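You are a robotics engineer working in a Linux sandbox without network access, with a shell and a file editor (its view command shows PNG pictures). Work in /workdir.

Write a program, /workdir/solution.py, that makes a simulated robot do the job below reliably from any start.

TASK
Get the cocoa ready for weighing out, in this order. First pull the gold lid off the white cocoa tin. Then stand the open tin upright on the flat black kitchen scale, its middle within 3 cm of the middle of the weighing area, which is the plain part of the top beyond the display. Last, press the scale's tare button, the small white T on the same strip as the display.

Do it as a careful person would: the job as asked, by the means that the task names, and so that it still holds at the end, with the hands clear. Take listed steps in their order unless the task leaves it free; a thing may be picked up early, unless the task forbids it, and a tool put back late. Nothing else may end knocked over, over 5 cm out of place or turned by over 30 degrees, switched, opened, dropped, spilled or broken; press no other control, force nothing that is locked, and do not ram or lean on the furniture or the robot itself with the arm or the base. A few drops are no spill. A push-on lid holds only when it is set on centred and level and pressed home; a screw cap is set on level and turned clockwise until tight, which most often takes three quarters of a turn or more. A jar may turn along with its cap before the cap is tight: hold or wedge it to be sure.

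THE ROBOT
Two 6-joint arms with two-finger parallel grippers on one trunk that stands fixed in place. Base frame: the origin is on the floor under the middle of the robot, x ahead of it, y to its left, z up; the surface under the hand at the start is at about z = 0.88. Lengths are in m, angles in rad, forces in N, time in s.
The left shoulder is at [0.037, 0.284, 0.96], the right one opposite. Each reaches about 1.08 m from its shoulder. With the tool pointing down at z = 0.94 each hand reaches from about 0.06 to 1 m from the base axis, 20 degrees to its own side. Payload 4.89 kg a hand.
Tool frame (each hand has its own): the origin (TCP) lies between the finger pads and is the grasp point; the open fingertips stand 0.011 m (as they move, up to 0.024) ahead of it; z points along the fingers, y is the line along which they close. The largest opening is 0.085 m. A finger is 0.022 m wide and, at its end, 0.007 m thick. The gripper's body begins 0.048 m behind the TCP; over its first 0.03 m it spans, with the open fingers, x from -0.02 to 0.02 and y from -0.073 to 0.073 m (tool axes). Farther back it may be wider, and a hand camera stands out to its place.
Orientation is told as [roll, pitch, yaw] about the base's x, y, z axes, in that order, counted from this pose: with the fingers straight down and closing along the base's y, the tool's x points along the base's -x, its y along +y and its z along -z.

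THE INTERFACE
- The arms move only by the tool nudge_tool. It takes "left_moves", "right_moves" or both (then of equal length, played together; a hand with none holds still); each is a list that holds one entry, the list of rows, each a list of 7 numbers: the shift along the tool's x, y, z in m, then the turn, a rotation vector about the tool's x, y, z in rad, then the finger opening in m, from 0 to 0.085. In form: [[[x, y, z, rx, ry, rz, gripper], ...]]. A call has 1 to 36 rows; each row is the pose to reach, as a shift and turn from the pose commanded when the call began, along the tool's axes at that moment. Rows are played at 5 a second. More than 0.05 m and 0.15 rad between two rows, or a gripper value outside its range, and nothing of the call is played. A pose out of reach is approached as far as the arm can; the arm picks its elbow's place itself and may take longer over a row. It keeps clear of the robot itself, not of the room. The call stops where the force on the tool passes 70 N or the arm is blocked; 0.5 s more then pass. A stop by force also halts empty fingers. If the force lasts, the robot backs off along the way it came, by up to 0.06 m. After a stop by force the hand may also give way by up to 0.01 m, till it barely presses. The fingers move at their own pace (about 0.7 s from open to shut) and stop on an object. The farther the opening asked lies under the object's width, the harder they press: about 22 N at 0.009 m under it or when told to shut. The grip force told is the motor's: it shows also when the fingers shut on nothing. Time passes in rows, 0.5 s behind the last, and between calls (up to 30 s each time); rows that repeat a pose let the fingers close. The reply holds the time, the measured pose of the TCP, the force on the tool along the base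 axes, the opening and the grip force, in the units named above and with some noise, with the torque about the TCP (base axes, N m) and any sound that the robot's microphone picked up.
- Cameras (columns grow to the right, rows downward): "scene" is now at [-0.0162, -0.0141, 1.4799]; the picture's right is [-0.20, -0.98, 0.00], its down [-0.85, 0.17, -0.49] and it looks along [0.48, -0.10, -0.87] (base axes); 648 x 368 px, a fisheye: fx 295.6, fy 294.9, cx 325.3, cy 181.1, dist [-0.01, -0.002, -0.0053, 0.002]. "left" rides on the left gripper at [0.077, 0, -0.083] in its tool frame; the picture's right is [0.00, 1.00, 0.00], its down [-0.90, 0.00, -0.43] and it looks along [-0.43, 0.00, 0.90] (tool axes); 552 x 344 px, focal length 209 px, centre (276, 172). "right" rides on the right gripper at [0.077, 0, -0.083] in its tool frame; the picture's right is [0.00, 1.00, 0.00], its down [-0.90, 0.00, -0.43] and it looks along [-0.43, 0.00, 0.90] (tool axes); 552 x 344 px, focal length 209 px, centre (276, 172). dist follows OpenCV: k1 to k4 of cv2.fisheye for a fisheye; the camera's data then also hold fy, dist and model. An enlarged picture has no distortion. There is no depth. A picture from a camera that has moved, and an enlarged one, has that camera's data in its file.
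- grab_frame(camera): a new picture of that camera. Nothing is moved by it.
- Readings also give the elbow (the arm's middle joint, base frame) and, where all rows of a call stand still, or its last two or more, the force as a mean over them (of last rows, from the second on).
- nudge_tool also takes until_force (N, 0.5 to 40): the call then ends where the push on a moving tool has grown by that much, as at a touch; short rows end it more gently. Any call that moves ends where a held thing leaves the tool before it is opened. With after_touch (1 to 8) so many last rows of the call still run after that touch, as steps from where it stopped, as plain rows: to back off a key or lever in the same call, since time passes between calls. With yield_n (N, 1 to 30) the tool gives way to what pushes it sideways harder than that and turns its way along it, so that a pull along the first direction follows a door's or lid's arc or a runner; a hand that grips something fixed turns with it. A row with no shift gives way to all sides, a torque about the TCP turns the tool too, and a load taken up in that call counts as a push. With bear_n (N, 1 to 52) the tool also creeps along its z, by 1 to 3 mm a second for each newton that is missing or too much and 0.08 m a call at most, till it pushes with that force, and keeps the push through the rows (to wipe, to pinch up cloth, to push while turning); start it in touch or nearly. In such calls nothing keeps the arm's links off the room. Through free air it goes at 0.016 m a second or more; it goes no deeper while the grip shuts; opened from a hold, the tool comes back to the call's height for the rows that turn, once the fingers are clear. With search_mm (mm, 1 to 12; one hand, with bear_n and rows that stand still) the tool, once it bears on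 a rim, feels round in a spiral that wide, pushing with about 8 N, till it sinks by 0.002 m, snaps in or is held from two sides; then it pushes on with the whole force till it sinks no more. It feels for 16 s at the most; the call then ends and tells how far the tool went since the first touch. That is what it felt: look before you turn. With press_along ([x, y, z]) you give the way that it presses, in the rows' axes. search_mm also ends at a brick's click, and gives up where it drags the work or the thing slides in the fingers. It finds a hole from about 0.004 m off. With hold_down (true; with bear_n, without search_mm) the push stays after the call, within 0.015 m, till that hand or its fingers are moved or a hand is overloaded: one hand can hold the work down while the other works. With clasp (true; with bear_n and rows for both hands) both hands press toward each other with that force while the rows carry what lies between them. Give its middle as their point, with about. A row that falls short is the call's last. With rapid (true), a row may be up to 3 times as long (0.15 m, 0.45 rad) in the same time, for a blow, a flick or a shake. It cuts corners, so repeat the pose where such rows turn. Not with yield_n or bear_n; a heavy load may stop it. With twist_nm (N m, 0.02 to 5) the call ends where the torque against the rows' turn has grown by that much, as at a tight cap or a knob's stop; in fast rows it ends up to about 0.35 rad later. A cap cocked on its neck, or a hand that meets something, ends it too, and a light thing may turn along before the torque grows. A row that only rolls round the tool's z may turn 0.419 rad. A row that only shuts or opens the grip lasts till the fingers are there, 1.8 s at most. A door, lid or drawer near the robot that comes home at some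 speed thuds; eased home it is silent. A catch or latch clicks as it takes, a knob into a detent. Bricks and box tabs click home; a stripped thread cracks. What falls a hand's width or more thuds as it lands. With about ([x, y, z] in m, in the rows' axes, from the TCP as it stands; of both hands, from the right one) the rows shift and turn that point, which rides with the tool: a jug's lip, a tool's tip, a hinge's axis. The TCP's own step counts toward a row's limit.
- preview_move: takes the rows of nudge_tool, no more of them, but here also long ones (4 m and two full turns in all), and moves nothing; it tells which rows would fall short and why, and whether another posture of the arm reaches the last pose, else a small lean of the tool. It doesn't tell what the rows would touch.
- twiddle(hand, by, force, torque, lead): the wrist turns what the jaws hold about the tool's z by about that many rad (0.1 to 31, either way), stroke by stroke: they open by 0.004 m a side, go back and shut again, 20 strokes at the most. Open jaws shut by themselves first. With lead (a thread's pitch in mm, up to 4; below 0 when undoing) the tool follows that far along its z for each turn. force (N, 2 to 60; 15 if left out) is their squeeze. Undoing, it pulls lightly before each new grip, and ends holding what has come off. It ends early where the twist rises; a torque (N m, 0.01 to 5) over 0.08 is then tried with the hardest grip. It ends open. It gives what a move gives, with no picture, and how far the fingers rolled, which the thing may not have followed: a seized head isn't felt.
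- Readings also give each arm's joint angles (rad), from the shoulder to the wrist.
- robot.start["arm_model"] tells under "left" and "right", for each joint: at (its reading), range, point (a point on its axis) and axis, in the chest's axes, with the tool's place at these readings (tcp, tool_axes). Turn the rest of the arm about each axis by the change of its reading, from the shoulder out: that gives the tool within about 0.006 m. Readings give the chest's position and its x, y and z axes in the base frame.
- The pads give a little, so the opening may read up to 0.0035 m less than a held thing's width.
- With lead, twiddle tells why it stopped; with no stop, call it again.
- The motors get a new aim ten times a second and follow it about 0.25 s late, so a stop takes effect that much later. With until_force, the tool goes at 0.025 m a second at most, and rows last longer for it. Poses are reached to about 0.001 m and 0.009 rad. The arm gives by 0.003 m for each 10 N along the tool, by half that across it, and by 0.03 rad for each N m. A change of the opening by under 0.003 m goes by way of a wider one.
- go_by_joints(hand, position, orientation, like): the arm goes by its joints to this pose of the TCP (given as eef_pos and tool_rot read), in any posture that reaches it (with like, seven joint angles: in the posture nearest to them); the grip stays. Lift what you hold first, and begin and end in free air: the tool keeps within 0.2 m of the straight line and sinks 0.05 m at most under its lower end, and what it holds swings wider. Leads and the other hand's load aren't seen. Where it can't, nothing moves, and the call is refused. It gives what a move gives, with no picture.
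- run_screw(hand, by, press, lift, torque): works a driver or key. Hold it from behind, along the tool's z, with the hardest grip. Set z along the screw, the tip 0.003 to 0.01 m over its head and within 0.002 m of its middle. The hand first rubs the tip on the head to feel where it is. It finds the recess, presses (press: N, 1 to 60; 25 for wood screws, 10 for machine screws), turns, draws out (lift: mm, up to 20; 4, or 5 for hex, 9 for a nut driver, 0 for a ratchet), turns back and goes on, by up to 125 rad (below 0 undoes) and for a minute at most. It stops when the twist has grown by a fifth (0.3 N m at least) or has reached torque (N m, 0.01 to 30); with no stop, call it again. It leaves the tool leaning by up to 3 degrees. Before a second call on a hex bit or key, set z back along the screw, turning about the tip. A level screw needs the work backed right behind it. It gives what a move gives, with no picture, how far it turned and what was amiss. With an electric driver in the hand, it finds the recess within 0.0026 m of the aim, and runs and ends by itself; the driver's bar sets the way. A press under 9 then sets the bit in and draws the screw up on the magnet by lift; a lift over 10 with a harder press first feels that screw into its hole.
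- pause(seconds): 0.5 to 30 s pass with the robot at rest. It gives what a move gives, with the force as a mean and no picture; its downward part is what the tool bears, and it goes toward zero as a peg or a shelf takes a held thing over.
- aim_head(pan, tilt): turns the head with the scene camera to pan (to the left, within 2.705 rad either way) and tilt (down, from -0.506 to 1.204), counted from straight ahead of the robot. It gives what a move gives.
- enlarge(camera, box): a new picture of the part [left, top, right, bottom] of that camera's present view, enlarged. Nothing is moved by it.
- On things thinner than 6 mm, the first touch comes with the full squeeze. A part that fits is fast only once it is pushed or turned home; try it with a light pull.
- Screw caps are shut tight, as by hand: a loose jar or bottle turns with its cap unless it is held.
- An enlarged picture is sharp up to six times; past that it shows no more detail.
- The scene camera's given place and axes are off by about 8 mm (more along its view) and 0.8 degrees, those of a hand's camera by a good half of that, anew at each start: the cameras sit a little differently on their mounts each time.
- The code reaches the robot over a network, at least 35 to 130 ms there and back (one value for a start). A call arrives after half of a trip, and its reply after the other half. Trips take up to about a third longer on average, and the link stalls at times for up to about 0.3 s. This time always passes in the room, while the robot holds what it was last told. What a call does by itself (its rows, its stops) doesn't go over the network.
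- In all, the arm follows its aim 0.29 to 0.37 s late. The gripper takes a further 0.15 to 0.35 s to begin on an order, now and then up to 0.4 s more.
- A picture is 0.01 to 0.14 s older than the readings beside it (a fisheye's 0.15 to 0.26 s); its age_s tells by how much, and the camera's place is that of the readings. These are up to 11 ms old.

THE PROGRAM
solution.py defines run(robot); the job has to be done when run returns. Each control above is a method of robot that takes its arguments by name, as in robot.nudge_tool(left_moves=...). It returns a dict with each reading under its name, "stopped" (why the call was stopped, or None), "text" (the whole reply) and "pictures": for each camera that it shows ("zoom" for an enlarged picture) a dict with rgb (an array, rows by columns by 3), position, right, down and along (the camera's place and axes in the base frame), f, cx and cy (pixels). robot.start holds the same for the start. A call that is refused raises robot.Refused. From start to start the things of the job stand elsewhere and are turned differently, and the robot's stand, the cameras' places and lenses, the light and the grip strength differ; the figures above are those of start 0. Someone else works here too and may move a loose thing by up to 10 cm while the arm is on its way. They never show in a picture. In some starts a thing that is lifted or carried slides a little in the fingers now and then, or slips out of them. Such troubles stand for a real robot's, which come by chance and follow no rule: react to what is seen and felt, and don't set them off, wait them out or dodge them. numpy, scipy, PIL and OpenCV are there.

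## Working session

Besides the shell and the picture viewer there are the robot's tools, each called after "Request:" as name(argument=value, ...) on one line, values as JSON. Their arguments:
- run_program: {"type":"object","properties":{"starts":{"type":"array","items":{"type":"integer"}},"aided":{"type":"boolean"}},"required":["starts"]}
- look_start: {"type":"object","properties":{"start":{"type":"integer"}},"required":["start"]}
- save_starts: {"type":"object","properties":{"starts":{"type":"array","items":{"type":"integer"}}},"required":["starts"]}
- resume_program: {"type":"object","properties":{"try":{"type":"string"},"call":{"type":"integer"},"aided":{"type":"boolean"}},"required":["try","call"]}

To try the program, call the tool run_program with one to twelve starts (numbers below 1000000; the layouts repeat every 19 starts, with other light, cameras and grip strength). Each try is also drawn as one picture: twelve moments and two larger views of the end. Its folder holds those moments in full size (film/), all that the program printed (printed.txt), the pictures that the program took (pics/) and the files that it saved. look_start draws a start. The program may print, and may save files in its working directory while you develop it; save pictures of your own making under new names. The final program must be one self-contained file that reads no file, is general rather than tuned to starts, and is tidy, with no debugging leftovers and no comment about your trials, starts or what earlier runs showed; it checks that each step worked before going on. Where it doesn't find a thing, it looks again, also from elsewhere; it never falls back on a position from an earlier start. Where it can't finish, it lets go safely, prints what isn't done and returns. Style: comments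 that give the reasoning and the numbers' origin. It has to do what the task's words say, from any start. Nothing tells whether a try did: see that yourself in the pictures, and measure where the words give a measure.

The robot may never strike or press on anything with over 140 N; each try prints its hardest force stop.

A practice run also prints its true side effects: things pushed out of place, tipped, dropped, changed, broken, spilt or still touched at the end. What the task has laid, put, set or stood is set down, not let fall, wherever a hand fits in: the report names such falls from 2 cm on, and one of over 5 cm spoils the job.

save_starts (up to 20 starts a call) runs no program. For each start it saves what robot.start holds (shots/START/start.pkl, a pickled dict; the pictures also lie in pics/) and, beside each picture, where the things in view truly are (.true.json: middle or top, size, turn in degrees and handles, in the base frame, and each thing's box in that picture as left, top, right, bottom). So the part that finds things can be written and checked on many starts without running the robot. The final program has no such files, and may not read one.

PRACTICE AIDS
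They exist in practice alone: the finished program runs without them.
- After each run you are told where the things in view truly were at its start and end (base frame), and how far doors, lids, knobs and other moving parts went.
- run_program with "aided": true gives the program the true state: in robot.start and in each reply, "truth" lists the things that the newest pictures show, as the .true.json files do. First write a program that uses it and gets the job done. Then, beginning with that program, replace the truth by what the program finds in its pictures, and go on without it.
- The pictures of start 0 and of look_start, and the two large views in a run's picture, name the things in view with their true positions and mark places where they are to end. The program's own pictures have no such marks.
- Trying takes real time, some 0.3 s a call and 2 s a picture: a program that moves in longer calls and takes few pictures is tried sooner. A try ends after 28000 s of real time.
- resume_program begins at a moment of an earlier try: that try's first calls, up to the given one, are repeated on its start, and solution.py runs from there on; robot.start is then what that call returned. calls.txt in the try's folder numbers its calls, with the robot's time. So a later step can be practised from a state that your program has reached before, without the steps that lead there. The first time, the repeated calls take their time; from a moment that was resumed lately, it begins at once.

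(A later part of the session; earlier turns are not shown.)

View /tmp/a.png

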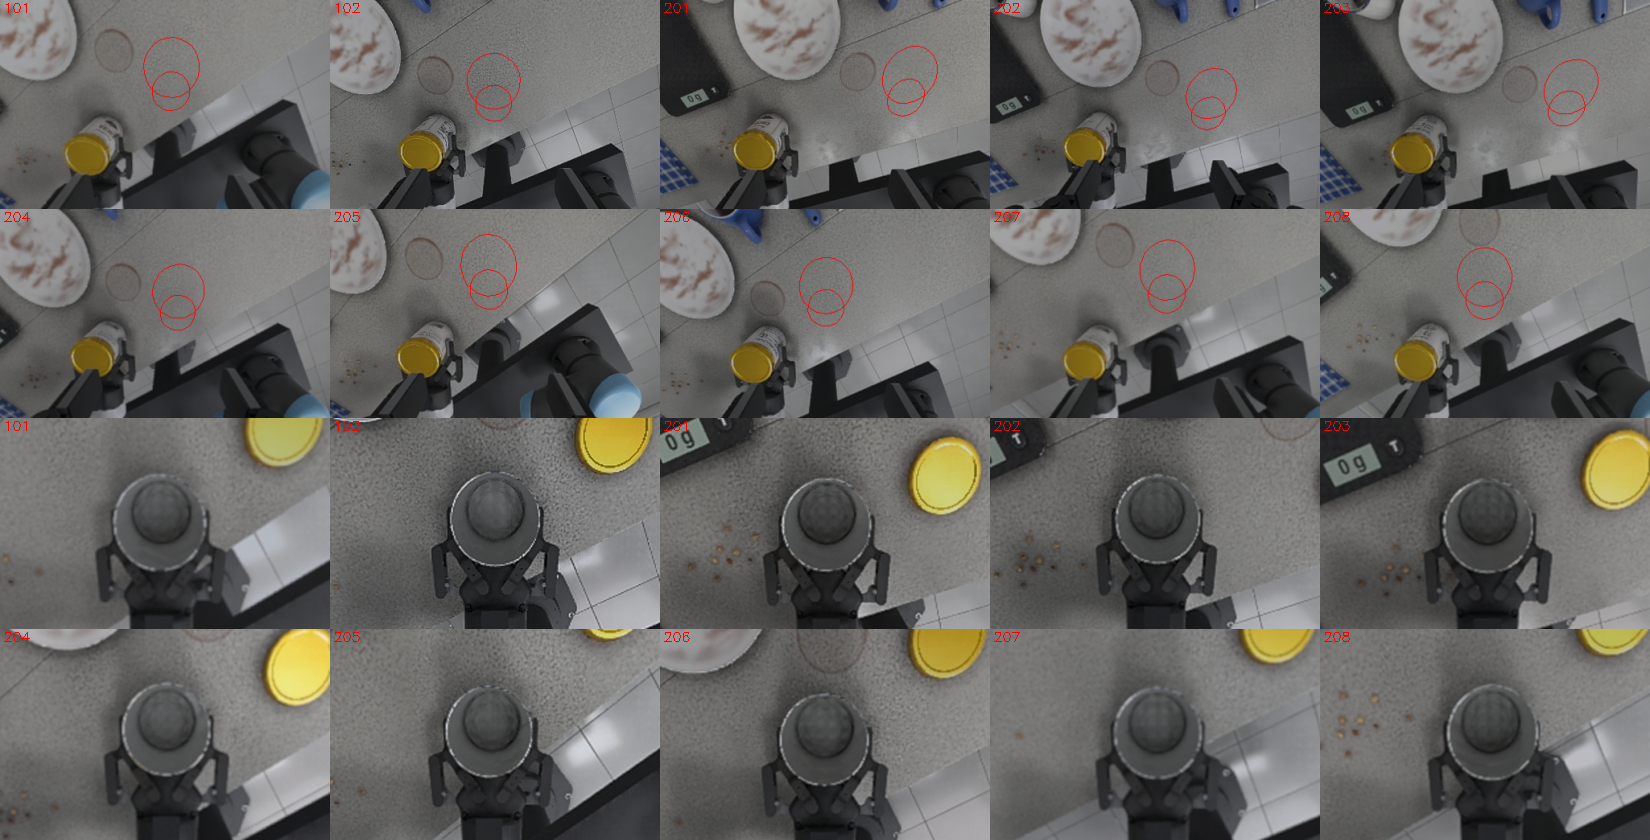

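```bash
cd /workdir && wc -l dev/prog.py dev/wrap.py && sed -n 1,420p dev/prog.py
```

```text
  859 dev/prog.py
   41 dev/wrap.py
  900 total
"""Get the cocoa ready for weighing out: lid off, tin on the scale, tare.

The left hand holds the tin from the side and carries it. The right hand looks
down on the work with its camera, pulls the lid and presses the button. Where
the things stand comes from the pictures alone; the constants are the sizes of
the things and of the hands. Lengths are in m, angles in rad, forces in N.
"""
from collections import namedtuple

import cv2
import numpy as np
from scipy.ndimage import distance_transform_edt, gaussian_filter, label, map_coordinates
from scipy.optimize import least_squares
from scipy.spatial.transform import Rotation

COUNTER = 0.88                   # from the robot's description

# Measures of the tin, its lid and the scale.
TIN_RADIUS = 0.039
TIN_HEIGHT = 0.126
TIN_WEIGHT = 3.2                 # 325 g, as the scale tells
LID_HEIGHT = 0.018
LID_TOP = COUNTER + 0.129        # while it is on the tin
LID_RADIUS = 0.040               # of the gold band that makes its outline in a picture,
LID_BAND = (0.004, 0.0195)       # which runs this far under the rounded top
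SCALE_TOP = COUNTER + 0.018
SCALE_SIZE = np.array([0.22, 0.17])
BUTTON_TOP = SCALE_TOP + 0.003
DISPLAY = np.array([0.024, 0.061])
BUTTON_ASIDE = 0.055             # the T lies this far right of the display's middle
PAN_AHEAD = 0.104                # and the weighing area's middle this far beyond it,
PAN_OFF_MIDDLE = 0.018           # which is this far beyond the middle of the whole top

# The hands.
OPEN = 0.085
SHUT_TIP = 0.024                 # shut fingertips stand this far ahead of the TCP
TIN_GRIP = 0.06                  # the tin is held at half its height
SIDE_DIP = 0.14                  # fingers dip this much, which lifts the wrist off the counter
LID_GRIP = 0.004                 # TCP under the lid's top: the pads cover 15 mm of its skirt
FINGERS_DOWN = np.diag([-1.0, 1.0, -1.0])   # tool axes at roll = pitch = yaw = 0

Scale = namedtuple("Scale", "pan button ahead loaded")


class Unfinished(Exception):
    """A step cannot be done."""


class Slipped(Unfinished):
    """What a hand held has left its fingers."""


def at(xy, z):
    return np.array([xy[0], xy[1], z])


def heading(angle):
    return np.array([np.cos(angle), np.sin(angle)])


def right_of(direction):
    return np.array([direction[1], -direction[0]])


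def distance(a, b):
    return float(np.linalg.norm(np.asarray(a) - b))


def from_above(yaw):
    """Tool axes with the fingers down; the camera sits on the side opposite to yaw."""
    return Rotation.from_euler("z", yaw).as_matrix() @ FINGERS_DOWN


def from_side(bearing):
    """Tool axes with the fingers nearly level along bearing and the camera on top."""
    along = at(heading(bearing) * np.cos(SIDE_DIP), -np.sin(SIDE_DIP))
    across = at(right_of(heading(bearing)), 0.0)
    return np.column_stack([np.cross(across, along), across, along])


def grid(origin, ahead, forward, left, z):
    """Level points at these distances forward and to the left of origin."""
    f, l = np.meshgrid(forward, left, indexing="ij")
    xy = origin + f[..., None] * ahead - l[..., None] * right_of(ahead)
    return np.dstack([xy, np.full(f.shape, z)])


# ---------------------------------------------------------------- seeing

class View:
    """A picture with its camera's geometry."""

    def __init__(self, picture, mount):
        self.told_origin = np.array(picture["position"], float)
        self.told_axes = np.column_stack([picture[key] for key in ("right", "down", "along")])
        self.focal = np.array([picture["f"], picture.get("fy", picture["f"])], float)
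        self.centre = np.array([picture["cx"], picture["cy"]]) - 0.5
        self.fisheye = picture["dist"] if picture.get("model") == "fisheye" else None
        self.remount(mount)
        # Counter, wall and floor are grey and fill most of any picture, so the median
        # of the lit pixels gives the exposure and the colour cast. Grey becomes 1.
        rgb = np.asarray(picture["rgb"], np.float32)
        light = rgb.mean(axis=2)
        lit = light >= 0.6 * np.percentile(light, 75)
        self.rgb = rgb / np.maximum(np.median(rgb[lit], axis=0), 1.0)
        self.grey = self.rgb.mean(axis=2)
        self.burnt = rgb[..., :2].min(axis=2) > 235

    def remount(self, mount):
        """Correct the camera's told place by a shift and a turn in its own axes."""
        self.origin = self.told_origin + self.told_axes @ mount[:3]
        self.axes = self.told_axes @ Rotation.from_rotvec(mount[3:]).as_matrix()

    def _bend(self, angle):
        return angle * np.polyval([*self.fisheye[::-1], 1.0], angle ** 2)

    def pixels(self, points):
        local = (points - self.origin) @ self.axes
        side, depth = local[..., :2], local[..., 2:]
        if self.fisheye is None:
            return side / np.maximum(depth, 1e-3) * self.focal + self.centre
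        off = np.linalg.norm(side, axis=-1, keepdims=True) + 1e-12
        return side / off * self._bend(np.arctan2(off, depth)) * self.focal + self.centre

    def on_level(self, pixels, z):
        """Where the rays through these pixels meet the height z."""
        side = (pixels - self.centre) / self.focal
        if self.fisheye is not None:
            bent = np.linalg.norm(side, axis=-1, keepdims=True) + 1e-12
            angle = bent
            for _ in range(6):
                angle = angle + bent - self._bend(angle)
            side = side / bent * np.tan(np.minimum(angle, 1.5))
        rays = np.column_stack([side, np.ones(len(side))]) @ self.axes.T
        return self.origin[:2] + rays[:, :2] * (z - self.origin[2]) / np.minimum(rays[:, 2:], -1e-3)

    def sample(self, points, image=None):
        """Brightness at these places in the room; 0 outside the picture."""
        return read_off(self.grey if image is None else image, self.pixels(points))


def read_off(image, pixels):
    return map_coordinates(image, [pixels[..., 1], pixels[..., 0]], order=1)


def gold_pixels(view):
    """Which pixels are gold, and how strongly each is tinted that way."""
    red, green, blue = cv2.split(cv2.GaussianBlur(view.rgb, (0, 0), 0.7))
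    # Gold has little blue, and more green than orange or brown things have. The 0.5
    # keeps the faint glow on dark things beside the lid from counting as tinted.
    tint = ((red + green) / 2 - blue) / ((red + green) / 2 + 0.5)
    return (tint > 0.3) & (green > 0.62 * red) & (green < 1.08 * red), tint


def gold_outlines(view):
    """The outline of each gold patch, as up to 90 points between the pixels."""
    gold, tint = gold_pixels(view)
    # A lamp can burn the lid's top out to white, so patches are tried with that part too.
    for mask, strength in ((gold, tint), (gold | view.burnt, np.maximum(tint, 0.5 * view.burnt))):
        mask = cv2.morphologyEx(mask.astype(np.uint8), cv2.MORPH_CLOSE, np.ones((5, 5), np.uint8))
        for contour in cv2.findContours(mask, cv2.RETR_EXTERNAL, cv2.CHAIN_APPROX_NONE)[0]:
            hull = cv2.convexHull(contour)[:, 0]
            if cv2.contourArea(hull) > 120 and gold[contour[:, 0, 1], contour[:, 0, 0]].mean() > 0.2:
                outline = outer_edge(hull, strength)
                if len(outline) >= 45:
                    yield outline


def outer_edge(hull, tint):
    """Along a hull, the points where a third of the gold's tint is reached from outside."""
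    loop = np.vstack([hull, hull[:1]])
    length = np.r_[0, np.cumsum(np.linalg.norm(np.diff(loop, axis=0), axis=1))]
    marks = np.linspace(0, length[-1], 90, endpoint=False)
    points = np.column_stack([np.interp(marks, length, loop[:, k]) for k in (0, 1)])
    outward = points - points.mean(axis=0)
    outward /= np.linalg.norm(outward, axis=1, keepdims=True)
    inward = np.arange(5, -3, -0.1)
    tinted = read_off(tint, points[:, None] + inward[:, None] * outward[:, None]) > 0.21
    edges = points + outward * (inward[tinted.argmax(axis=1), None] - 0.2)   # blur adds 0.2 px
    inside = ((edges > 2) & (edges < np.array(tint.shape[::-1]) - 3)).all(axis=1)
    return edges[tinted.any(axis=1) & ~tinted[:, 0] & inside]


def lid_misfit(view, outline, middle):
    """By how many mm each outline ray misses grazing the lid of a tin that stands at middle."""
    upper = view.on_level(outline, LID_TOP - LID_BAND[0])
    run = view.on_level(outline, LID_TOP - LID_BAND[1]) - upper
    share = np.clip(((middle - upper) * run).sum(1) / ((run * run).sum(1) + 1e-12), 0, 1)
    return 1000 * (np.linalg.norm(upper + share[:, None] * run - middle, axis=1) - LID_RADIUS)


def find_lid(view):
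    """Middle and outline of the gold patch that has the lid's size and shape, or None."""
    best, most = None, 49                         # over half of the 90 points must fit
    for outline in gold_outlines(view):
        fit = least_squares(lambda x: lid_misfit(view, outline, x[:2]) - 1000 * x[2],
                            [*view.on_level(outline, LID_TOP).mean(axis=0), 0.0], loss="soft_l1")
        fitting = int((np.abs(fit.fun) < 2.5).sum())
        # From close by, a camera that is 25 mm off along its view gets the radius 7 mm wrong.
        if fitting > most and abs(fit.x[2]) < 0.007:
            best, most = (fit.x[:2], outline), fitting
    return best


def lid_over_mouth(view, tin):
    """Seen from above: the middle of a lid that covers the tin, even partly, or None."""
    offsets = np.arange(-0.09, 0.09, 0.002)
    places = grid(tin, heading(0), offsets, offsets, LID_TOP)
    gold = view.sample(places, gold_pixels(view)[0].astype(float)) > 0.5
    mouth = np.linalg.norm(places[..., :2] - tin, axis=-1) < TIN_RADIUS
    lid = find_lid(view)
    if lid and distance(lid[0], tin) < TIN_RADIUS + LID_RADIUS:
        return lid[0]
    # A lid that lies askew on the rim has no round outline.
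    return places[gold, :2].mean(axis=0) if gold[mouth].mean() > 0.3 else None


def fit_mount(sightings, middle, middle_known):
    """How a hand camera really sits, from (view, lid outline) pairs.

    Returns the mount, the lid's middle and the worst view's typical misfit in mm.
    """
    # The spreads follow the robot's description: about 5 mm, more along the view, and 0.4 degrees.
    spread = np.r_[0.003, 0.003, 0.007, 0.006, 0.006, 0.006, [1e-4 if middle_known else 1.0] * 2]
    guess = np.r_[np.zeros(6), middle]

    def misfits(x):
        for view, _ in sightings:
            view.remount(x[:6])
        return [lid_misfit(view, outline, x[6:]) for view, outline in sightings]

    x = least_squares(lambda x: np.concatenate(misfits(x) + [(x - guess) / spread]),
                      guess, loss="soft_l1", x_scale=0.001).x
    return x[:6], x[6:], max(np.median(np.abs(m)) for m in misfits(x))


def find_scale(view):
    """The scale, known by its pale green display with a white T beside it on black, or None."""
    step = 0.002
    corner = np.array([0.25, -0.6])               # the plan covers all that the hands reach
    plan = view.sample(grid(corner, heading(0), np.arange(0, 0.8, step),
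                            np.arange(0, 1.2, step), SCALE_TOP))
    best, best_match = None, 0.85
    # The black top has 0.3 of the counter's brightness and the display 0.8 to 1.1.
    for level in (0.5, 0.62, 0.75):
        pale = (plan > level).astype(np.uint8)
        for contour in cv2.findContours(pale, cv2.RETR_LIST, cv2.CHAIN_APPROX_SIMPLE)[0]:
            (column, row), sides, degrees = cv2.minAreaRect(contour)
            if np.abs(np.sort(sides) * step - DISPLAY).max() > 0.009:
                continue
            display = corner + step * np.array([row, column])
            across = heading(np.radians((0 if sides[0] > sides[1] else 90) - degrees))
            for ahead in (across, -across):
                match, scale = read_scale(view, display, ahead)
                if match > best_match:
                    best, best_match = scale, match
    return best


def read_scale(view, display, ahead):
    """How well a scale fits with its display here and its plate toward ahead, and that scale."""
    def patch(forward, left, z=SCALE_TOP):
        return grid(display, ahead, np.arange(*forward, 0.0005), np.arange(*left, 0.0005), z)

    strip = patch((-0.02, 0.03), (-0.075, 0.075))
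    offsets = np.abs((strip[..., :2] - display) @ np.column_stack([ahead, right_of(ahead)]))
    beyond = (offsets - DISPLAY / 2).max(axis=-1)
    seen = view.sample(strip)
    face, around = seen[beyond < 0], seen[beyond > 0.004]
    pale, black = np.percentile(face, 80), np.median(around) + 1e-3
    red, green, blue = (view.sample(strip[beyond < 0], view.rgb[..., k]).mean() for k in range(3))
    places = patch((-0.008, 0.008), (-BUTTON_ASIDE - 0.01, -BUTTON_ASIDE + 0.01), BUTTON_TOP)
    key = view.sample(places) - black
    white = np.maximum(key - key.max() / 2, 0)
    # A display is evenly pale but for its digits, and all round it the strip is evenly black.
    match = min(np.mean(face > (pale + black) / 2) + 0.25, np.mean(np.abs(around / black - 1) < 0.5))
    greenish = 1.03 < 2 * green / (red + blue) < 1.2          # 1.07 on this display
    small_mark = key.max() > 0.3 * pale and np.mean(white > 0) < 0.35
    if not (pale > 2 * black and greenish and small_mark):
        return 0.0, None
    button = (places[..., :2] * white[..., None]).sum(axis=(0, 1)) / white.sum()
    # "0 g" is 30 mm wide; the tin's three digits make that 50 mm.
    darkest = view.sample(patch((-0.007, 0.007), (-0.0275, 0.0275))).min(axis=0)
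    loaded = np.ptp(np.flatnonzero(darkest <= (pale + darkest.min()) / 2)) * 0.0005 > 0.04
    # The line from the display to the T gives the turn more finely than the display's sides.
    turned = -right_of(button - display) / distance(button, display)
    return match, Scale(display + PAN_AHEAD * turned, button, turned, loaded)


def beyond_scale(scale, xy):
    """How far these places lie outside the scale's top; negative on it."""
    offsets = (xy - scale.pan) @ np.column_stack([scale.ahead, right_of(scale.ahead)])
    return (np.abs(offsets + (PAN_OFF_MIDDLE, 0)) - SCALE_SIZE / 2).max(axis=-1)


def level_at(scale, xy):
    return np.where(beyond_scale(scale, xy) < 0, SCALE_TOP, COUNTER)


def tin_scores(view, middles, feet, blur):
    """For each middle, the share of an upright tin's outline that lies on edges."""
    smooth = cv2.GaussianBlur(np.log(view.grey + 0.15), (0, 0), blur)
    slopes = np.gradient(smooth)[::-1]
    toward = view.origin[:2] - middles
    facing = np.arctan2(toward[:, 1:], toward[:, :1])
    half = np.arccos(np.minimum(TIN_RADIUS / np.linalg.norm(toward, axis=1, keepdims=True), 1))
    wall = np.linspace(0, TIN_HEIGHT, 13)
    curves = [(facing + np.linspace(0, 2 * np.pi, 41), TIN_HEIGHT),     # the rim
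              (facing + half * np.linspace(-1, 1, 17), 0.0),            # the foot's near side
              (facing + half, wall), (facing - half, wall)]             # the two sides
    hits = []
    for angle, height in curves:
        pixels = view.pixels(np.dstack(np.broadcast_arrays(
            middles[:, :1] + TIN_RADIUS * np.cos(angle), middles[:, 1:] + TIN_RADIUS * np.sin(angle),
            feet[:, None] + height)))
        run = np.diff(pixels, axis=1)
        run /= np.linalg.norm(run, axis=-1, keepdims=True) + 1e-9
        du, dv = (read_off(slope, (pixels[:, 1:] + pixels[:, :-1]) / 2) for slope in slopes)
        across = np.abs(du * run[..., 1] - dv * run[..., 0])
        along = np.abs(du * run[..., 0] + dv * run[..., 1])
        # An edge counts if it runs the outline's way; a step of 8 % counts in full.
        hits.append(np.clip((across - 2 * along) * blur / 0.03, 0, 1))
    return np.hstack(hits).mean(axis=1)


def find_open_tin(view, near, scale):
    """Middle of the open tin, if it stands upright on the counter or the scale, or None."""
    middle = near
    # First as far around as a thing may be moved, then finely.
    for reach, step, blur in ((0.12, 0.003, 1.5), (0.004, 0.0005, 1.0)):
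        offsets = np.arange(-reach, reach + step / 2, step)
        middles = grid(middle, heading(0), offsets, offsets, 0)[..., :2].reshape(-1, 2)
        scores = tin_scores(view, middles, level_at(scale, middles), blur)
        middle = middles[scores.argmax()]
    return middle if scores.max() > 0.55 else None          # clutter reaches about half


def free_spots(view, tin, ahead):
    """Bare places on the counter to the right of the held tin, the best first."""
    step = 0.004
    forward, left = np.arange(-0.1, 0.34, step), np.arange(-0.4, -0.04, step)
    places = grid(tin, ahead, forward, left, COUNTER)
    plan = view.sample(places, cv2.GaussianBlur(view.grey, (0, 0), 1.5))
    # Bare counter is even grey once its speckle is blurred; things and its edge are not.
    slope = np.hypot(*np.gradient(gaussian_filter(plan, 0.8)))
    bare = (slope < 0.022) & (plan > 0.6)
    regions, _ = label(bare)
    # The floor is bare too, but the counter is what lies next to the tin on its far side.
    beside = (np.linalg.norm(places[..., :2] - tin, axis=-1) < 0.13) & (places[..., 0] > tin[0])
    counter = regions == np.bincount(regions[beside & bare], minlength=1).argmax()
    room = distance_transform_edt(np.pad(counter & bare, 1))[1:-1, 1:-1] * step
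    # Both grippers are 0.073 wide to each side, so the lid goes aside and a little ahead.
    room[(forward[:, None] < 0.06) | (left > -0.13)] = 0
    # The fingers leave the lid forward. With the lid 0.024 short of a patch's middle, it and
    # their way fit in a radius of 0.067. Given 0.02 to spare, the nearer the better.
    merit = np.minimum(room, 0.087) - 0.05 * np.linalg.norm(places[..., :2] - tin, axis=-1)
    spots = []
    while room.max() > 0.06 and len(spots) < 3:
        middle = places[room > 0.06][merit[room > 0.06].argmax(), :2]
        spots.append(middle - 0.024 * ahead)
        room[np.linalg.norm(places[..., :2] - middle, axis=-1) < 0.05] = 0
    return spots


# ---------------------------------------------------------------- moving

class Hand:
    """One arm with its gripper and camera, moved to poses in the base frame."""

    def __init__(self, robot, side):
        self.robot, self.side = robot, side
        self.opening = OPEN
        self.mount = np.zeros(6)
        self.read(robot.start)

    def read(self, reply):
        self.position = np.array(reply[self.side + "_eef_pos"])
        self.axes = (Rotation.from_euler("xyz", reply[self.side + "_tool_rot"]).as_matrix()
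                     @ FINGERS_DOWN)
        self.gap = reply[self.side + "_finger_gap"]
        self.upward_force = reply[self.side + "_ft_force"][2]

    @property
    def xy(self):
        return self.position[:2]

    @property
    def holding(self):
        return self.opening == 0 and self.gap > 0.06        # tin and lid are both wider

    def look(self):
        return View(self.robot.grab_frame(camera=self.side)["pictures"][self.side], self.mount)

    def _play(self, position, axes, step, rest, **options):
        """One straight move and rest rows of standing still; tells why it stopped, if it did."""
        shift = self.axes.T @ (position - self.position)
        turn = Rotation.from_matrix(self.axes.T @ axes).as_rotvec()
        count = max(np.linalg.norm(shift) / step, np.linalg.norm(turn) / 0.13)   # limit: 0.15 a row
        count = int(np.clip(np.ceil(count), 1, 36 - rest))
        rows = [[*(np.r_[shift, turn] * min(k / count, 1)).tolist(), self.opening]
                for k in range(1, count + rest + 1)]
        reply = self.robot.nudge_tool(**{self.side + "_moves": [rows]}, **options)
        self.read(reply)
        if reply["stopped"] and "left the tool" in reply["stopped"]:
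            raise Slipped(f"the {self.side} hand lost what it held")
        return reply["stopped"]

    def move(self, position, axes=None, step=0.04, within=0.01):
        """Go through free air. With within=None a pose just out of reach will do."""
        axes = self.axes if axes is None else axes
        for _ in range(3):
            # The arm lags by 0.35 s and swings a little: three rows of rest let it settle.
            stopped = self._play(position, axes, step, 3)
            if stopped:
                raise Unfinished(f"the {self.side} arm was stopped ({stopped})")
            if within is None or distance(self.position, position) <= within:
                return
        if distance(self.position, position) > 0.01:
            raise Unfinished(f"the {self.side} arm does not reach {np.round(position, 2)}")
```

```bash
cd /workdir && sed -n 421,1100p dev/prog.py
```

```text
    def feel(self, position, force, axes=None, step=0.004):
        """Go slowly toward position; tells whether a touch of this force ended the way."""
        axes = self.axes if axes is None else axes
        return bool(self._play(position, axes, step, 2, until_force=force))

    def rise(self, z, step=0.04):
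        self.move(at(self.xy, z), step=step)

    def grip(self, opening):
        self.opening = opening
        self._play(self.position, self.axes, 1.0, 1)

    def load(self):
        """The downward force on the tool, as a mean over a second."""
        self.read(self.robot.pause(seconds=1.0))
        return -self.upward_force


# ---------------------------------------------------------------- the job

class Job:
    def __init__(self, robot):
        self.robot = robot
        self.left, self.right = Hand(robot, "left"), Hand(robot, "right")
        self.bearing = 0.0       # along which the left hand comes at the tin
        self.tin = None          # where the tin was last seen or held
        self.scale = None        # the scale as last seen
        self.empty_load = 0.0    # what the left hand reads while it bears nothing
        self.to_do = ["pull the lid off", "stand the tin on the scale", "press the tare button"]

    @property
    def foot(self):
        """The height of what the tin stands on."""
        return COUNTER if self.scale is None else float(level_at(self.scale, self.tin))

    def do(self):
        self.clear_the_view()
        self.hold_closed_tin()
        self.pull_lid()
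        self.to_do.pop(0)
        self.stand_tin_on_scale()
        self.to_do.pop(0)
        self.press_tare()
        self.to_do.pop(0)

    # ------------------------------------------------------------ looking for things

    def clear_the_view(self):
        """Take both hands aside and turn the left one level, high above the counter."""
        self.right.move(np.array([0.5, -0.3, 1.17]), from_above(0))
        self.left.move(np.array([0.5, 0.36, 1.2]), from_above(0))
        # Level fingers need the posture with the wrist flipped, which rows cannot change to.
        turn = Rotation.from_matrix(from_side(-0.1) @ FINGERS_DOWN).as_euler("xyz")
        self.left.read(self.robot.go_by_joints(
            hand="left", position=[0.56, 0.36, 1.13], orientation=turn.tolist(),
            like=[-0.2, -0.2, 0.0, 2.1, 0.2, -1.2, 0.0]))

    def look_from_head(self, pan, tilt):
        self.robot.aim_head(pan=pan, tilt=tilt)
        self.robot.pause(seconds=0.5)             # the fisheye's picture is up to 0.26 s old
        return View(self.robot.grab_frame(camera="scene")["pictures"]["scene"], np.zeros(6))

    def search(self, find, name):
        """Look over the counter from the head and then from the right hand till find succeeds."""
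        for pan, tilt in ((0.0, 0.8), (-0.5, 0.9), (0.5, 0.9)):
            found = find(self.look_from_head(pan, tilt))
            if found:
                return found
        self.right.rise(1.2)
        for xy in ((0.5, -0.3), (0.5, -0.1), (0.65, -0.1), (0.55, 0.05), (0.65, -0.3)):
            self.right.move(at(xy, 1.22), from_above(0), within=None)
            found = find(self.right.look())
            if found:
                return found
        raise Unfinished(f"the {name} is nowhere to be seen")

    def aim_at(self, tin):
        """Choose the left hand's way to the tin.

        The forearm comes from the robot's left side. The wrist bends 0.35 back from
        its line, within the range that keeps the elbow off the trunk and the counter.
        """
        self.tin = tin
        forearm = np.arctan2(tin[1] - 0.42, tin[0] - 0.06)
        self.bearing = float(np.clip(forearm + 0.35, -0.75, -0.33))

    def watch_tin(self):
        """Hover with the camera nearly straight over the lid and room for the left hand below."""
        self.right.move(at(self.tin - 0.045 * heading(self.bearing), LID_TOP + 0.17),
                        from_above(self.bearing + np.pi), within=None)

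    def measure_tin(self):
        """Find the tin to a millimetre or two, and with it how the right camera sits.

        The open fingers clear the tin by only 3.5 mm a side, less than the camera's
        error. That error turns with the hand while the lid stays, so views from three
        sides tell them apart. A fourth view shows whether the tin kept still.
        """
        for _ in range(4):
            self.aim_at(self.search(find_lid, "gold lid")[0])
            sightings = []
            for share, offset, height in ((0.0, 0.06, 0.18), (0.5, -0.02, 0.09), (1.0, 0.06, 0.08)):
                yaw = share * (self.bearing + np.pi)
                self.right.move(at(self.tin + offset * heading(yaw), LID_TOP + height),
                                from_above(yaw), within=None)
                view = self.right.look()
                lid = find_lid(view)
                if not lid:
                    break
                self.aim_at(lid[0])
                sightings.append((view, lid[1]))
            else:
                self.right.mount, middle, misfit = fit_mount(sightings, self.tin, False)
                self.aim_at(middle)
                self.watch_tin()
                lid = find_lid(self.right.look())
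                if misfit < 1.2 and lid and distance(lid[0], middle) < 0.003:
                    self.scale = find_scale(sightings[0][0])    # the highest view is the widest
                    return
                self.right.mount = np.zeros(6)
            self.right.rise(1.2)
            self.right.move(np.array([0.5, -0.3, 1.2]), from_above(0))
        raise Unfinished("the tin's place could not be measured")

    def watch_scale(self):
        """Find the scale from its right, where neither the tin nor the left hand hides it."""
        for attempt in range(4):
            if self.scale is None or attempt == 2:
                self.scale = self.search(find_scale, "scale")
            pan = self.scale.pan
            offset = (-0.1, -0.24) if attempt % 2 == 0 else (-0.16, -0.17)
            # At this height the fingertips pass 0.08 above a tin on the scale.
            self.right.move(at(pan + offset, 1.12), from_above(0), within=None)
            if self.see_scale() and distance(self.scale.pan, pan) < 0.05:
                return
        raise Unfinished("the scale could not be seen from close by")

    def see_scale(self):
        """Look from where the right hand is; nobody moves a thing by more than 0.1 m."""
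        scale = find_scale(self.right.look())
        if scale is None or distance(scale.pan, self.scale.pan) > 0.15:
            return False
        self.scale = scale
        return True

    def scale_stays(self):
        """Whether the scale is where it was. Any doubt is settled by a look from elsewhere."""
        pan = self.scale.pan
        if not self.see_scale() or distance(self.scale.pan, pan) > 0.008:
            self.watch_scale()
        return distance(self.scale.pan, pan) <= 0.008

    # ------------------------------------------------------------ taking hold of the tin

    def stand_off(self):
        """Bring the left hand behind the tin, high enough to pass over it."""
        self.left.move(at(self.tin - 0.11 * heading(self.bearing), self.foot + 0.19),
                       from_side(self.bearing))

    def reach_round_tin(self, tin_stays):
        """Lower the left hand, slide it round the tin and shut it; tells whether it holds."""
        ahead, height = heading(self.bearing), self.foot + TIN_GRIP
        behind = at(self.tin - 0.08 * ahead, height)        # fingertips 0.03 short of the wall
        self.left.move(behind, from_side(self.bearing), within=0.0012)
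        if tin_stays():
            # 2 N at this height would tip the tin, so any touch ends the way.
            touched = self.left.feel(at(self.tin, height), 1.8, step=0.015)
            if not touched and tin_stays():
                self.empty_load = self.left.load()
                self.left.grip(0.0)
                if abs(self.left.gap - 2 * TIN_RADIUS) < 0.005:
                    return True
                self.left.grip(OPEN)
            self.left.move(behind, step=0.015)
        self.left.rise(self.foot + 0.19)
        return False

    def hold_closed_tin(self):
        """Grip the tin where it stands, checking at each stage that nobody has moved it."""
        def tin_stays():
            lid = find_lid(self.right.look())
            return lid is not None and distance(lid[0], self.tin) < 0.003

        self.measure_tin()
        for _ in range(6):
            self.stand_off()
            if tin_stays():
                # The tin's place is known now, so it also shows how the left camera sits.
                view = self.left.look()
                lid = find_lid(view)
                if lid:
                    self.left.mount = fit_mount([(view, lid[1])], self.tin, True)[0]
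                if self.reach_round_tin(tin_stays):
                    return
            self.follow_closed_tin()
        raise Unfinished("the tin could not be gripped")

    def follow_closed_tin(self):
        """Take up the tin's new place: roughly from here, then exactly from above it."""
        for _ in range(2):
            lid = find_lid(self.right.look())
            if not lid:
                self.left.move(np.array([0.45, 0.36, 1.13]), from_side(-0.2))
                self.measure_tin()
                return
            self.aim_at(lid[0])
            self.stand_off()
            self.watch_tin()

    def hold_open_tin(self):
        """Grip the open tin anew, guided by the left camera."""
        for bearing in (self.bearing, self.bearing - 0.2, self.bearing + 0.1):
            self.bearing = bearing
            for _ in range(3):
                self.stand_off()
                found = find_open_tin(self.left.look(), self.tin, self.scale)
                if found is None:
                    break
                # The camera's correction holds best from the very stand-off it was made at.
                squarely = distance(found, self.tin) < 0.006
                self.tin = found
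                if squarely and self.reach_round_tin(lambda: True):
                    return
        raise Unfinished("the open tin was not found upright")

    def let_go_of_tin(self):
        """Open, draw the fingers straight back and rise clear."""
        self.tin = self.left.xy
        self.left.grip(OPEN)
        self.left.move(self.left.position - at(0.1 * heading(self.bearing), 0), step=0.015)
        self.left.rise(self.foot + 0.19)

    # ------------------------------------------------------------ the lid

    def pull_lid(self):
        """Pull the lid off while the left hand holds the tin down, and lay it on the counter."""
        ahead = heading(self.bearing)
        # The shut fingers have centred the tin across; along them the camera's measure holds.
        self.tin = self.left.xy + ahead * ((self.tin - self.left.xy) @ ahead)
        spots = self.find_room_for_lid()
        lid = self.tin
        for _ in range(4):
            try:
                self.grip_lid(lid)
                self.right.rise(LID_TOP + 0.026, step=0.003)    # the skirt clears the rim by 12 mm
                if self.right.holding:
                    self.lay_down_lid(lid, spots)
            except Slipped as slip:
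                print(f"Looking for the lid: {slip}.")
            self.right.grip(OPEN)
            self.right.rise(LID_TOP + 0.17)
            self.watch_tin()
            lid = lid_over_mouth(self.right.look(), self.tin)
            if lid is None:
                return
            if distance(lid, self.tin) < 0.004:
                lid = self.tin
        raise Unfinished("the lid does not come off")

    def find_room_for_lid(self):
        ahead = heading(self.bearing)
        for forward, aside in ((0.09, 0.14), (0.03, 0.2)):
            self.right.move(at(self.tin + forward * ahead + aside * right_of(ahead), 1.2),
                            from_above(self.bearing + np.pi), within=None)
            spots = free_spots(self.right.look(), self.tin, ahead)
            if spots:
                return spots
        raise Unfinished("there is no bare place for the lid")

    def grip_lid(self, lid):
        """Shut the right hand on the lid's skirt.

        The skirt is as wide as the open fingers, so they cannot come down over its
        middle. They come down where the chord is 15 mm shorter and slide in sideways.
        """
        height = LID_TOP - LID_GRIP
        # The skirt has sixteen flats, and its corners wedge even in open fingers.
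        # If the gap tells of corners, half a flat's turn brings flats under the pads.
        for bearing in (self.bearing, self.bearing - np.pi / 16):
            entry = lid + 0.036 * heading(bearing)
            if self.right.holding:
                self.right.grip(OPEN)
                self.right.move(at(self.right.xy + 0.028 * self.right.axes[:2, 0], height), step=0.01)
                self.right.move(at(entry, height), from_above(bearing + np.pi), within=0.0012)
            else:
                self.right.move(at(entry, LID_TOP + 0.025), from_above(bearing + np.pi), within=0.0012)
                if self.right.feel(at(entry, height), 5, step=0.01):
                    return
            # The pads are 22 mm wide, so 8 mm off the middle they still cover the widest place.
            self.right.feel(at(lid + 0.008 * heading(bearing), height), 12, step=0.01)
            self.right.grip(0.0)
            if self.right.gap < 0.0847:
                return

    def lay_down_lid(self, lid, spots):
        offset = self.right.xy - lid
        resting = COUNTER + LID_HEIGHT - LID_GRIP
        for spot in spots:
            self.right.move(at(spot + offset, self.right.position[2]), step=0.03)
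            self.right.move(at(spot + offset, resting + 0.025), step=0.03)
            touched = self.right.feel(at(spot + offset, resting - 0.008), 3)
            # A touch well above the counter is some thing, and none at all is beyond its edge.
            if touched and self.right.position[2] < resting + 0.012:
                self.slide_off_lid()
                return
            self.right.rise(resting + 0.08)
        raise Unfinished("the lid found no place to lie")

    def slide_off_lid(self):
        """Leave the lid as it was entered, sideways, and feel that it has stayed behind."""
        height = self.right.position[2]
        for _ in range(3):
            self.right.grip(OPEN)
            self.right.move(at(self.right.xy + 0.04 * self.right.axes[:2, 0], height + 0.002), step=0.01)
            self.right.rise(height + 0.025, step=0.015)
            self.right.grip(0.07)
            if self.right.gap < 0.075:
                return
            self.right.feel(at(self.right.xy, height - 0.005), 3)
        raise Unfinished("the lid sticks in the fingers")

    # ------------------------------------------------------------ the scale

    def stand_tin_on_scale(self):
        self.watch_scale()
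        for _ in range(6):
            if not self.left.holding:
                self.hold_open_tin()
            try:
                self.carry_tin()
            except Slipped as slip:
                print(f"Taking a new grip: {slip}.")
            self.let_go_of_tin()
            # 3 cm are allowed, of which 1 cm is kept for the camera's error.
            if self.tin_is_on_pan(0.02) and self.scale.loaded:
                return
        raise Unfinished("the tin does not stand in the middle of the weighing area")

    def carry_tin(self):
        """Carry the tin to the weighing area and lower it till the scale bears it."""
        resting = SCALE_TOP + TIN_GRIP
        self.left.rise(resting + 0.02, step=0.01)     # clears the scale even if it slides a little
        if not self.tin_hangs_free():
            raise Slipped("the tin did not come up with the hand")
        # Things stand close behind and beside the scale, so the last stretch comes from the
        # robot's side, and at a bearing that keeps the wrist in front of them.
        self.bearing = -0.35
        if self.foot == COUNTER:
            self.carry_to(self.scale.pan - (0.2, 0))
            self.scale_stays()
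        for _ in range(4):
            self.carry_to(self.scale.pan)
            if self.scale_stays():
                # The full weight has to go over to the scale before the fingers open.
                if self.left.feel(at(self.left.xy, resting - 0.012), TIN_WEIGHT + 0.8, step=0.003):
                    return
                self.left.rise(resting + 0.02, step=0.01)
        raise Unfinished("the tin could not be set down on the scale")

    def carry_to(self, xy):
        """Carry the tin level, stopping at once if it slides down onto something or bumps."""
        for _ in range(5):
            height = self.left.position[2]
            if not self.left.feel(at(xy, height), 2, from_side(self.bearing), step=0.02):
                return
            # Across the scale's edge the tin would tip if let go, so there it is only lifted.
            level_ground = abs(beyond_scale(self.scale, self.left.xy)) > TIN_RADIUS + 0.005
            if level_ground and not self.tin_hangs_free():
                raise Slipped("the tin has slid down in the fingers")
            self.left.rise(height + 0.012, step=0.01)
        raise Unfinished("something is in the tin's way")

    def tin_hangs_free(self):
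        return self.left.load() - self.empty_load > TIN_WEIGHT / 2

    def tin_is_on_pan(self, within):
        """Whether the open tin is seen upright this close to the weighing area's middle."""
        self.watch_scale()
        found = find_open_tin(self.right.look(), self.scale.pan, self.scale)
        return found is not None and distance(found, self.scale.pan) < within

    def press_tare(self):
        """Press the T with the shut fingertips till the display shows zero under the tin."""
        self.left.move(self.left.position + at((-0.12, 0.14), 0))
        self.right.grip(0.0)
        for _ in range(4):
            # Square to the scale, the gripper's flat side faces the tin, 0.04 away from it.
            ahead = self.scale.ahead
            square = from_above(float(np.clip(np.arctan2(ahead[1], ahead[0]), -1.2, 1.2)))
            self.right.move(at(self.scale.button - 0.02 * ahead + 0.03 * right_of(ahead), 1.05),
                            square, within=None)
            if not self.scale_stays():
                continue
            self.right.move(at(self.scale.button, 0.99), square)
            if not self.scale_stays():
                self.right.rise(1.05)
                continue
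            touching = BUTTON_TOP + SHUT_TIP
            self.right.move(at(self.scale.button, touching + 0.012), square, within=0.002)
            # The button gives way by 2 mm at a few newtons; 6 N take it to its stop.
            self.right.feel(at(self.scale.button, touching - 0.012), 6, step=0.003)
            self.right.rise(0.99)
            zeroed = self.see_scale() and not self.scale.loaded
            self.right.move(at(self.right.xy - 0.02 * ahead + 0.03 * right_of(ahead), 1.05), within=None)
            if zeroed:
                self.right.grip(OPEN)
                if self.tin_is_on_pan(0.03):
                    return
                raise Unfinished("the tin is no longer seen on the weighing area")
        raise Unfinished("the display does not go to zero")

    # ------------------------------------------------------------ giving up

    def let_go(self):
        """Set down whatever is still held, and take the hands away."""
        for hand in (self.right, self.left):
            try:
                if hand is self.left and hand.holding:
                    if self.tin_hangs_free():
                        hand.feel(at(hand.xy, COUNTER + TIN_GRIP - 0.005), TIN_WEIGHT + 0.8)
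                    self.let_go_of_tin()
                elif hand.holding:
                    if hand.feel(at(hand.xy, COUNTER + 0.008), 3, step=0.01):
                        self.slide_off_lid()
                if hand.position[2] < 1.05:
                    hand.rise(1.07)
            except (Unfinished, self.robot.Refused) as trouble:
                print(f"The {hand.side} hand stays where it is: {trouble}.")


def run(robot):
    job = Job(robot)
    try:
        job.do()
    except (Unfinished, robot.Refused) as trouble:
        job.let_go()
        print(f"Not done: {', '.join(job.to_do)}. Reason: {trouble}.")
    else:
        print("Done: the open tin stands on the scale, and the scale is tared.")
```

```bash
cd /workdir && cat dev/wrap.py; cat dev/ev.sh; cat dev/data.py; ls; ls dev; ls runs 2>/dev/null | tail -30
```

```text
# ---- development logging (not part of the final program)
import pickle as _pk, traceback as _tb, sys as _sys
_run = run
class _Proxy:
    def __init__(s, r): s._r = r; s.start = r.start; s.Refused = r.Refused; s.n = 0; s.shots = []
    def __getattr__(s, name):
        def call(**kw):
            st = [f.name for f in _tb.extract_stack()[:-1] if f.name not in ('_play', 'run', 'do', '<module>', 'call')][-3:]
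            s.n += 1
            l = getattr(s._r, name)(**kw)
            if name == 'grab_frame':
                pic = dict(l['pictures'][kw['camera']]); pic['rgb'] = cv2.imencode('.png', pic['rgb'])[1]
                s.shots.append(dict(cam=kw['camera'], tag='/'.join(st), n=s.n, pic=pic, truth={t['name']: t for t in l.get('truth', [])}))
                _L(s.n, 'LOOK', len(s.shots) - 1, kw['camera'], '/'.join(st), [(t['name'][:5], t.get('centre'), t.get('tilt')) for t in l.get('truth', []) if t['name'] in ('cocoa tin', 'lid', 'kitchen scale')] or '')
            elif name in ('nudge_tool', 'go_by_joints', 'pause'):
                h = 'right' if 'right_moves' in kw else 'left'
                ex = [x[:60] for x in l['text'].split('\n') if not x.startswith(('left_', 'right_', 'chest', 'head', 'time')) and 'joints allow' not in x]
                _L(s.n, h[0], l['time'], '/'.join(st), l[h + '_eef_pos'], 'F', l[h + '_ft_force'], 'gap', l[h + '_finger_gap'], l[h + '_gripper_force'], ex or '')
            return l
        return call
def _L(*a): print(*a, file=_log, flush=True)
def _spy(name, show):
    f = globals()[name]
    def g(*a, **k):
        r = f(*a, **k); _L('    ', name, None if r is None else show(r)); return r
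    globals()[name] = g
_r4 = lambda x: np.round(x, 4).tolist()
_spy('find_lid', lambda r: (_r4(r[0]), len(r[1])))
_spy('fit_mount', lambda r: [_r4(x) for x in r])
_spy('find_scale', lambda r: [_r4(x) for x in r[:3]] + [bool(r[3])])
_spy('find_open_tin', _r4)
_spy('lid_over_mouth', _r4)
_spy('tin_scores', lambda r: round(float(r.max()), 2))
_spy('free_spots', lambda r: [_r4(x) for x in r])
def run(robot):
    global _log
    _log = open('log.txt', 'w'); p = _Proxy(robot)
    try: _run(p)
    finally: _pk.dump(p.shots, open('shots.pkl', 'wb'))
#!/bin/bash
# unusual events per run
for d in /workdir/runs/$1_start*; do echo "== $(basename $d) calls $(wc -l < $d/calls.txt) $(tail -1 $d/printed.txt | cut -c1-150)"; grep -E "left the tool|thud|blocked|out of reach|crack" $d/log.txt | cut -c1-200; echo "   $(grep -c fit_mount $d/log.txt) fits, none: $(grep None $d/log.txt | awk '{print $1}' | sort | uniq -c | tr -s ' \n' ' ') lidgap $(grep 'grip_lid/grip' $d/log.txt | sed 's/.*gap //' | awk '$2>10{printf "%s ",$1}') touch $(grep -E 'carry_tin/feel|lay_down_lid/feel|press_tare/feel' $d/log.txt | grep stopped | sed 's/.*, \([0-9.]*\)\] F.*/\1/' | tr '\n' ' ')"; done
import pickle, cv2, numpy as np
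STARTS=[1,2,3,4,5,6,7,8,9,10,11,15]
def shots(run):
    S=pickle.load(open(f'/workdir/runs/{run}/shots.pkl','rb'))
    for s in S:
        s['pic']['rgb']=cv2.imdecode(s['pic']['rgb'],1)
    return S
def get(S,cam,tag):
    return [s for s in S if s['cam']==cam and s['tag']==tag]
def mont(ims,cols,out,w=None,labels=None):
    o=[]
    for i,im in enumerate(ims):
        im=np.ascontiguousarray(im)
        if im.ndim==2: im=np.dstack([im]*3)
        if w: im=cv2.resize(im,(w,int(im.shape[0]*w/im.shape[1])),interpolation=cv2.INTER_AREA if w<im.shape[1] else cv2.INTER_CUBIC)
        else: im=im.copy()
        if labels: cv2.putText(im,str(labels[i]),(3,12),0,0.45,(255,0,0),1)
        o.append(im)
    W=max(i.shape[1] for i in o); rows=[o[i:i+cols] for i in range(0,len(o),cols)]
    H=sum(max(i.shape[0] for i in r) for r in rows); M=np.zeros((H,W*cols,3),np.uint8); y=0
    for r in rows:
        for j,im in enumerate(r): M[y:y+im.shape[0],j*W:j*W+im.shape[1]]=im
        y+=max(i.shape[0] for i in r)
    cv2.imwrite(out,M[...,::-1])
dev
pics
runs
shots
solution.py
start0
collect.py
data.py
ev.sh
head.py
kin.py
lib0.py
m1.py
mont.py
mounts.pkl
prog.py
t1.py
t10.py
t2.py
t3.py
t4.py
t5.py
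t6.py
t7.py
t8.py
t9.py
v1.py
wrap.py
004_start0
005_start0
006_start0
006_start3
007_start3
008_start1
008_start10
008_start11
008_start15
008_start2
008_start3
008_start4
008_start5
008_start6
008_start7
008_start8
008_start9
009_start8
010_start6
011_start6
012_start101
012_start102
013_start201
013_start202
013_start203
013_start204
013_start205
013_start206
013_start207
013_start208
```

```bash
cd /workdir && cat dev/prog.py dev/wrap.py > solution.py && python -c "import solution"
```

```text
(no output)
```

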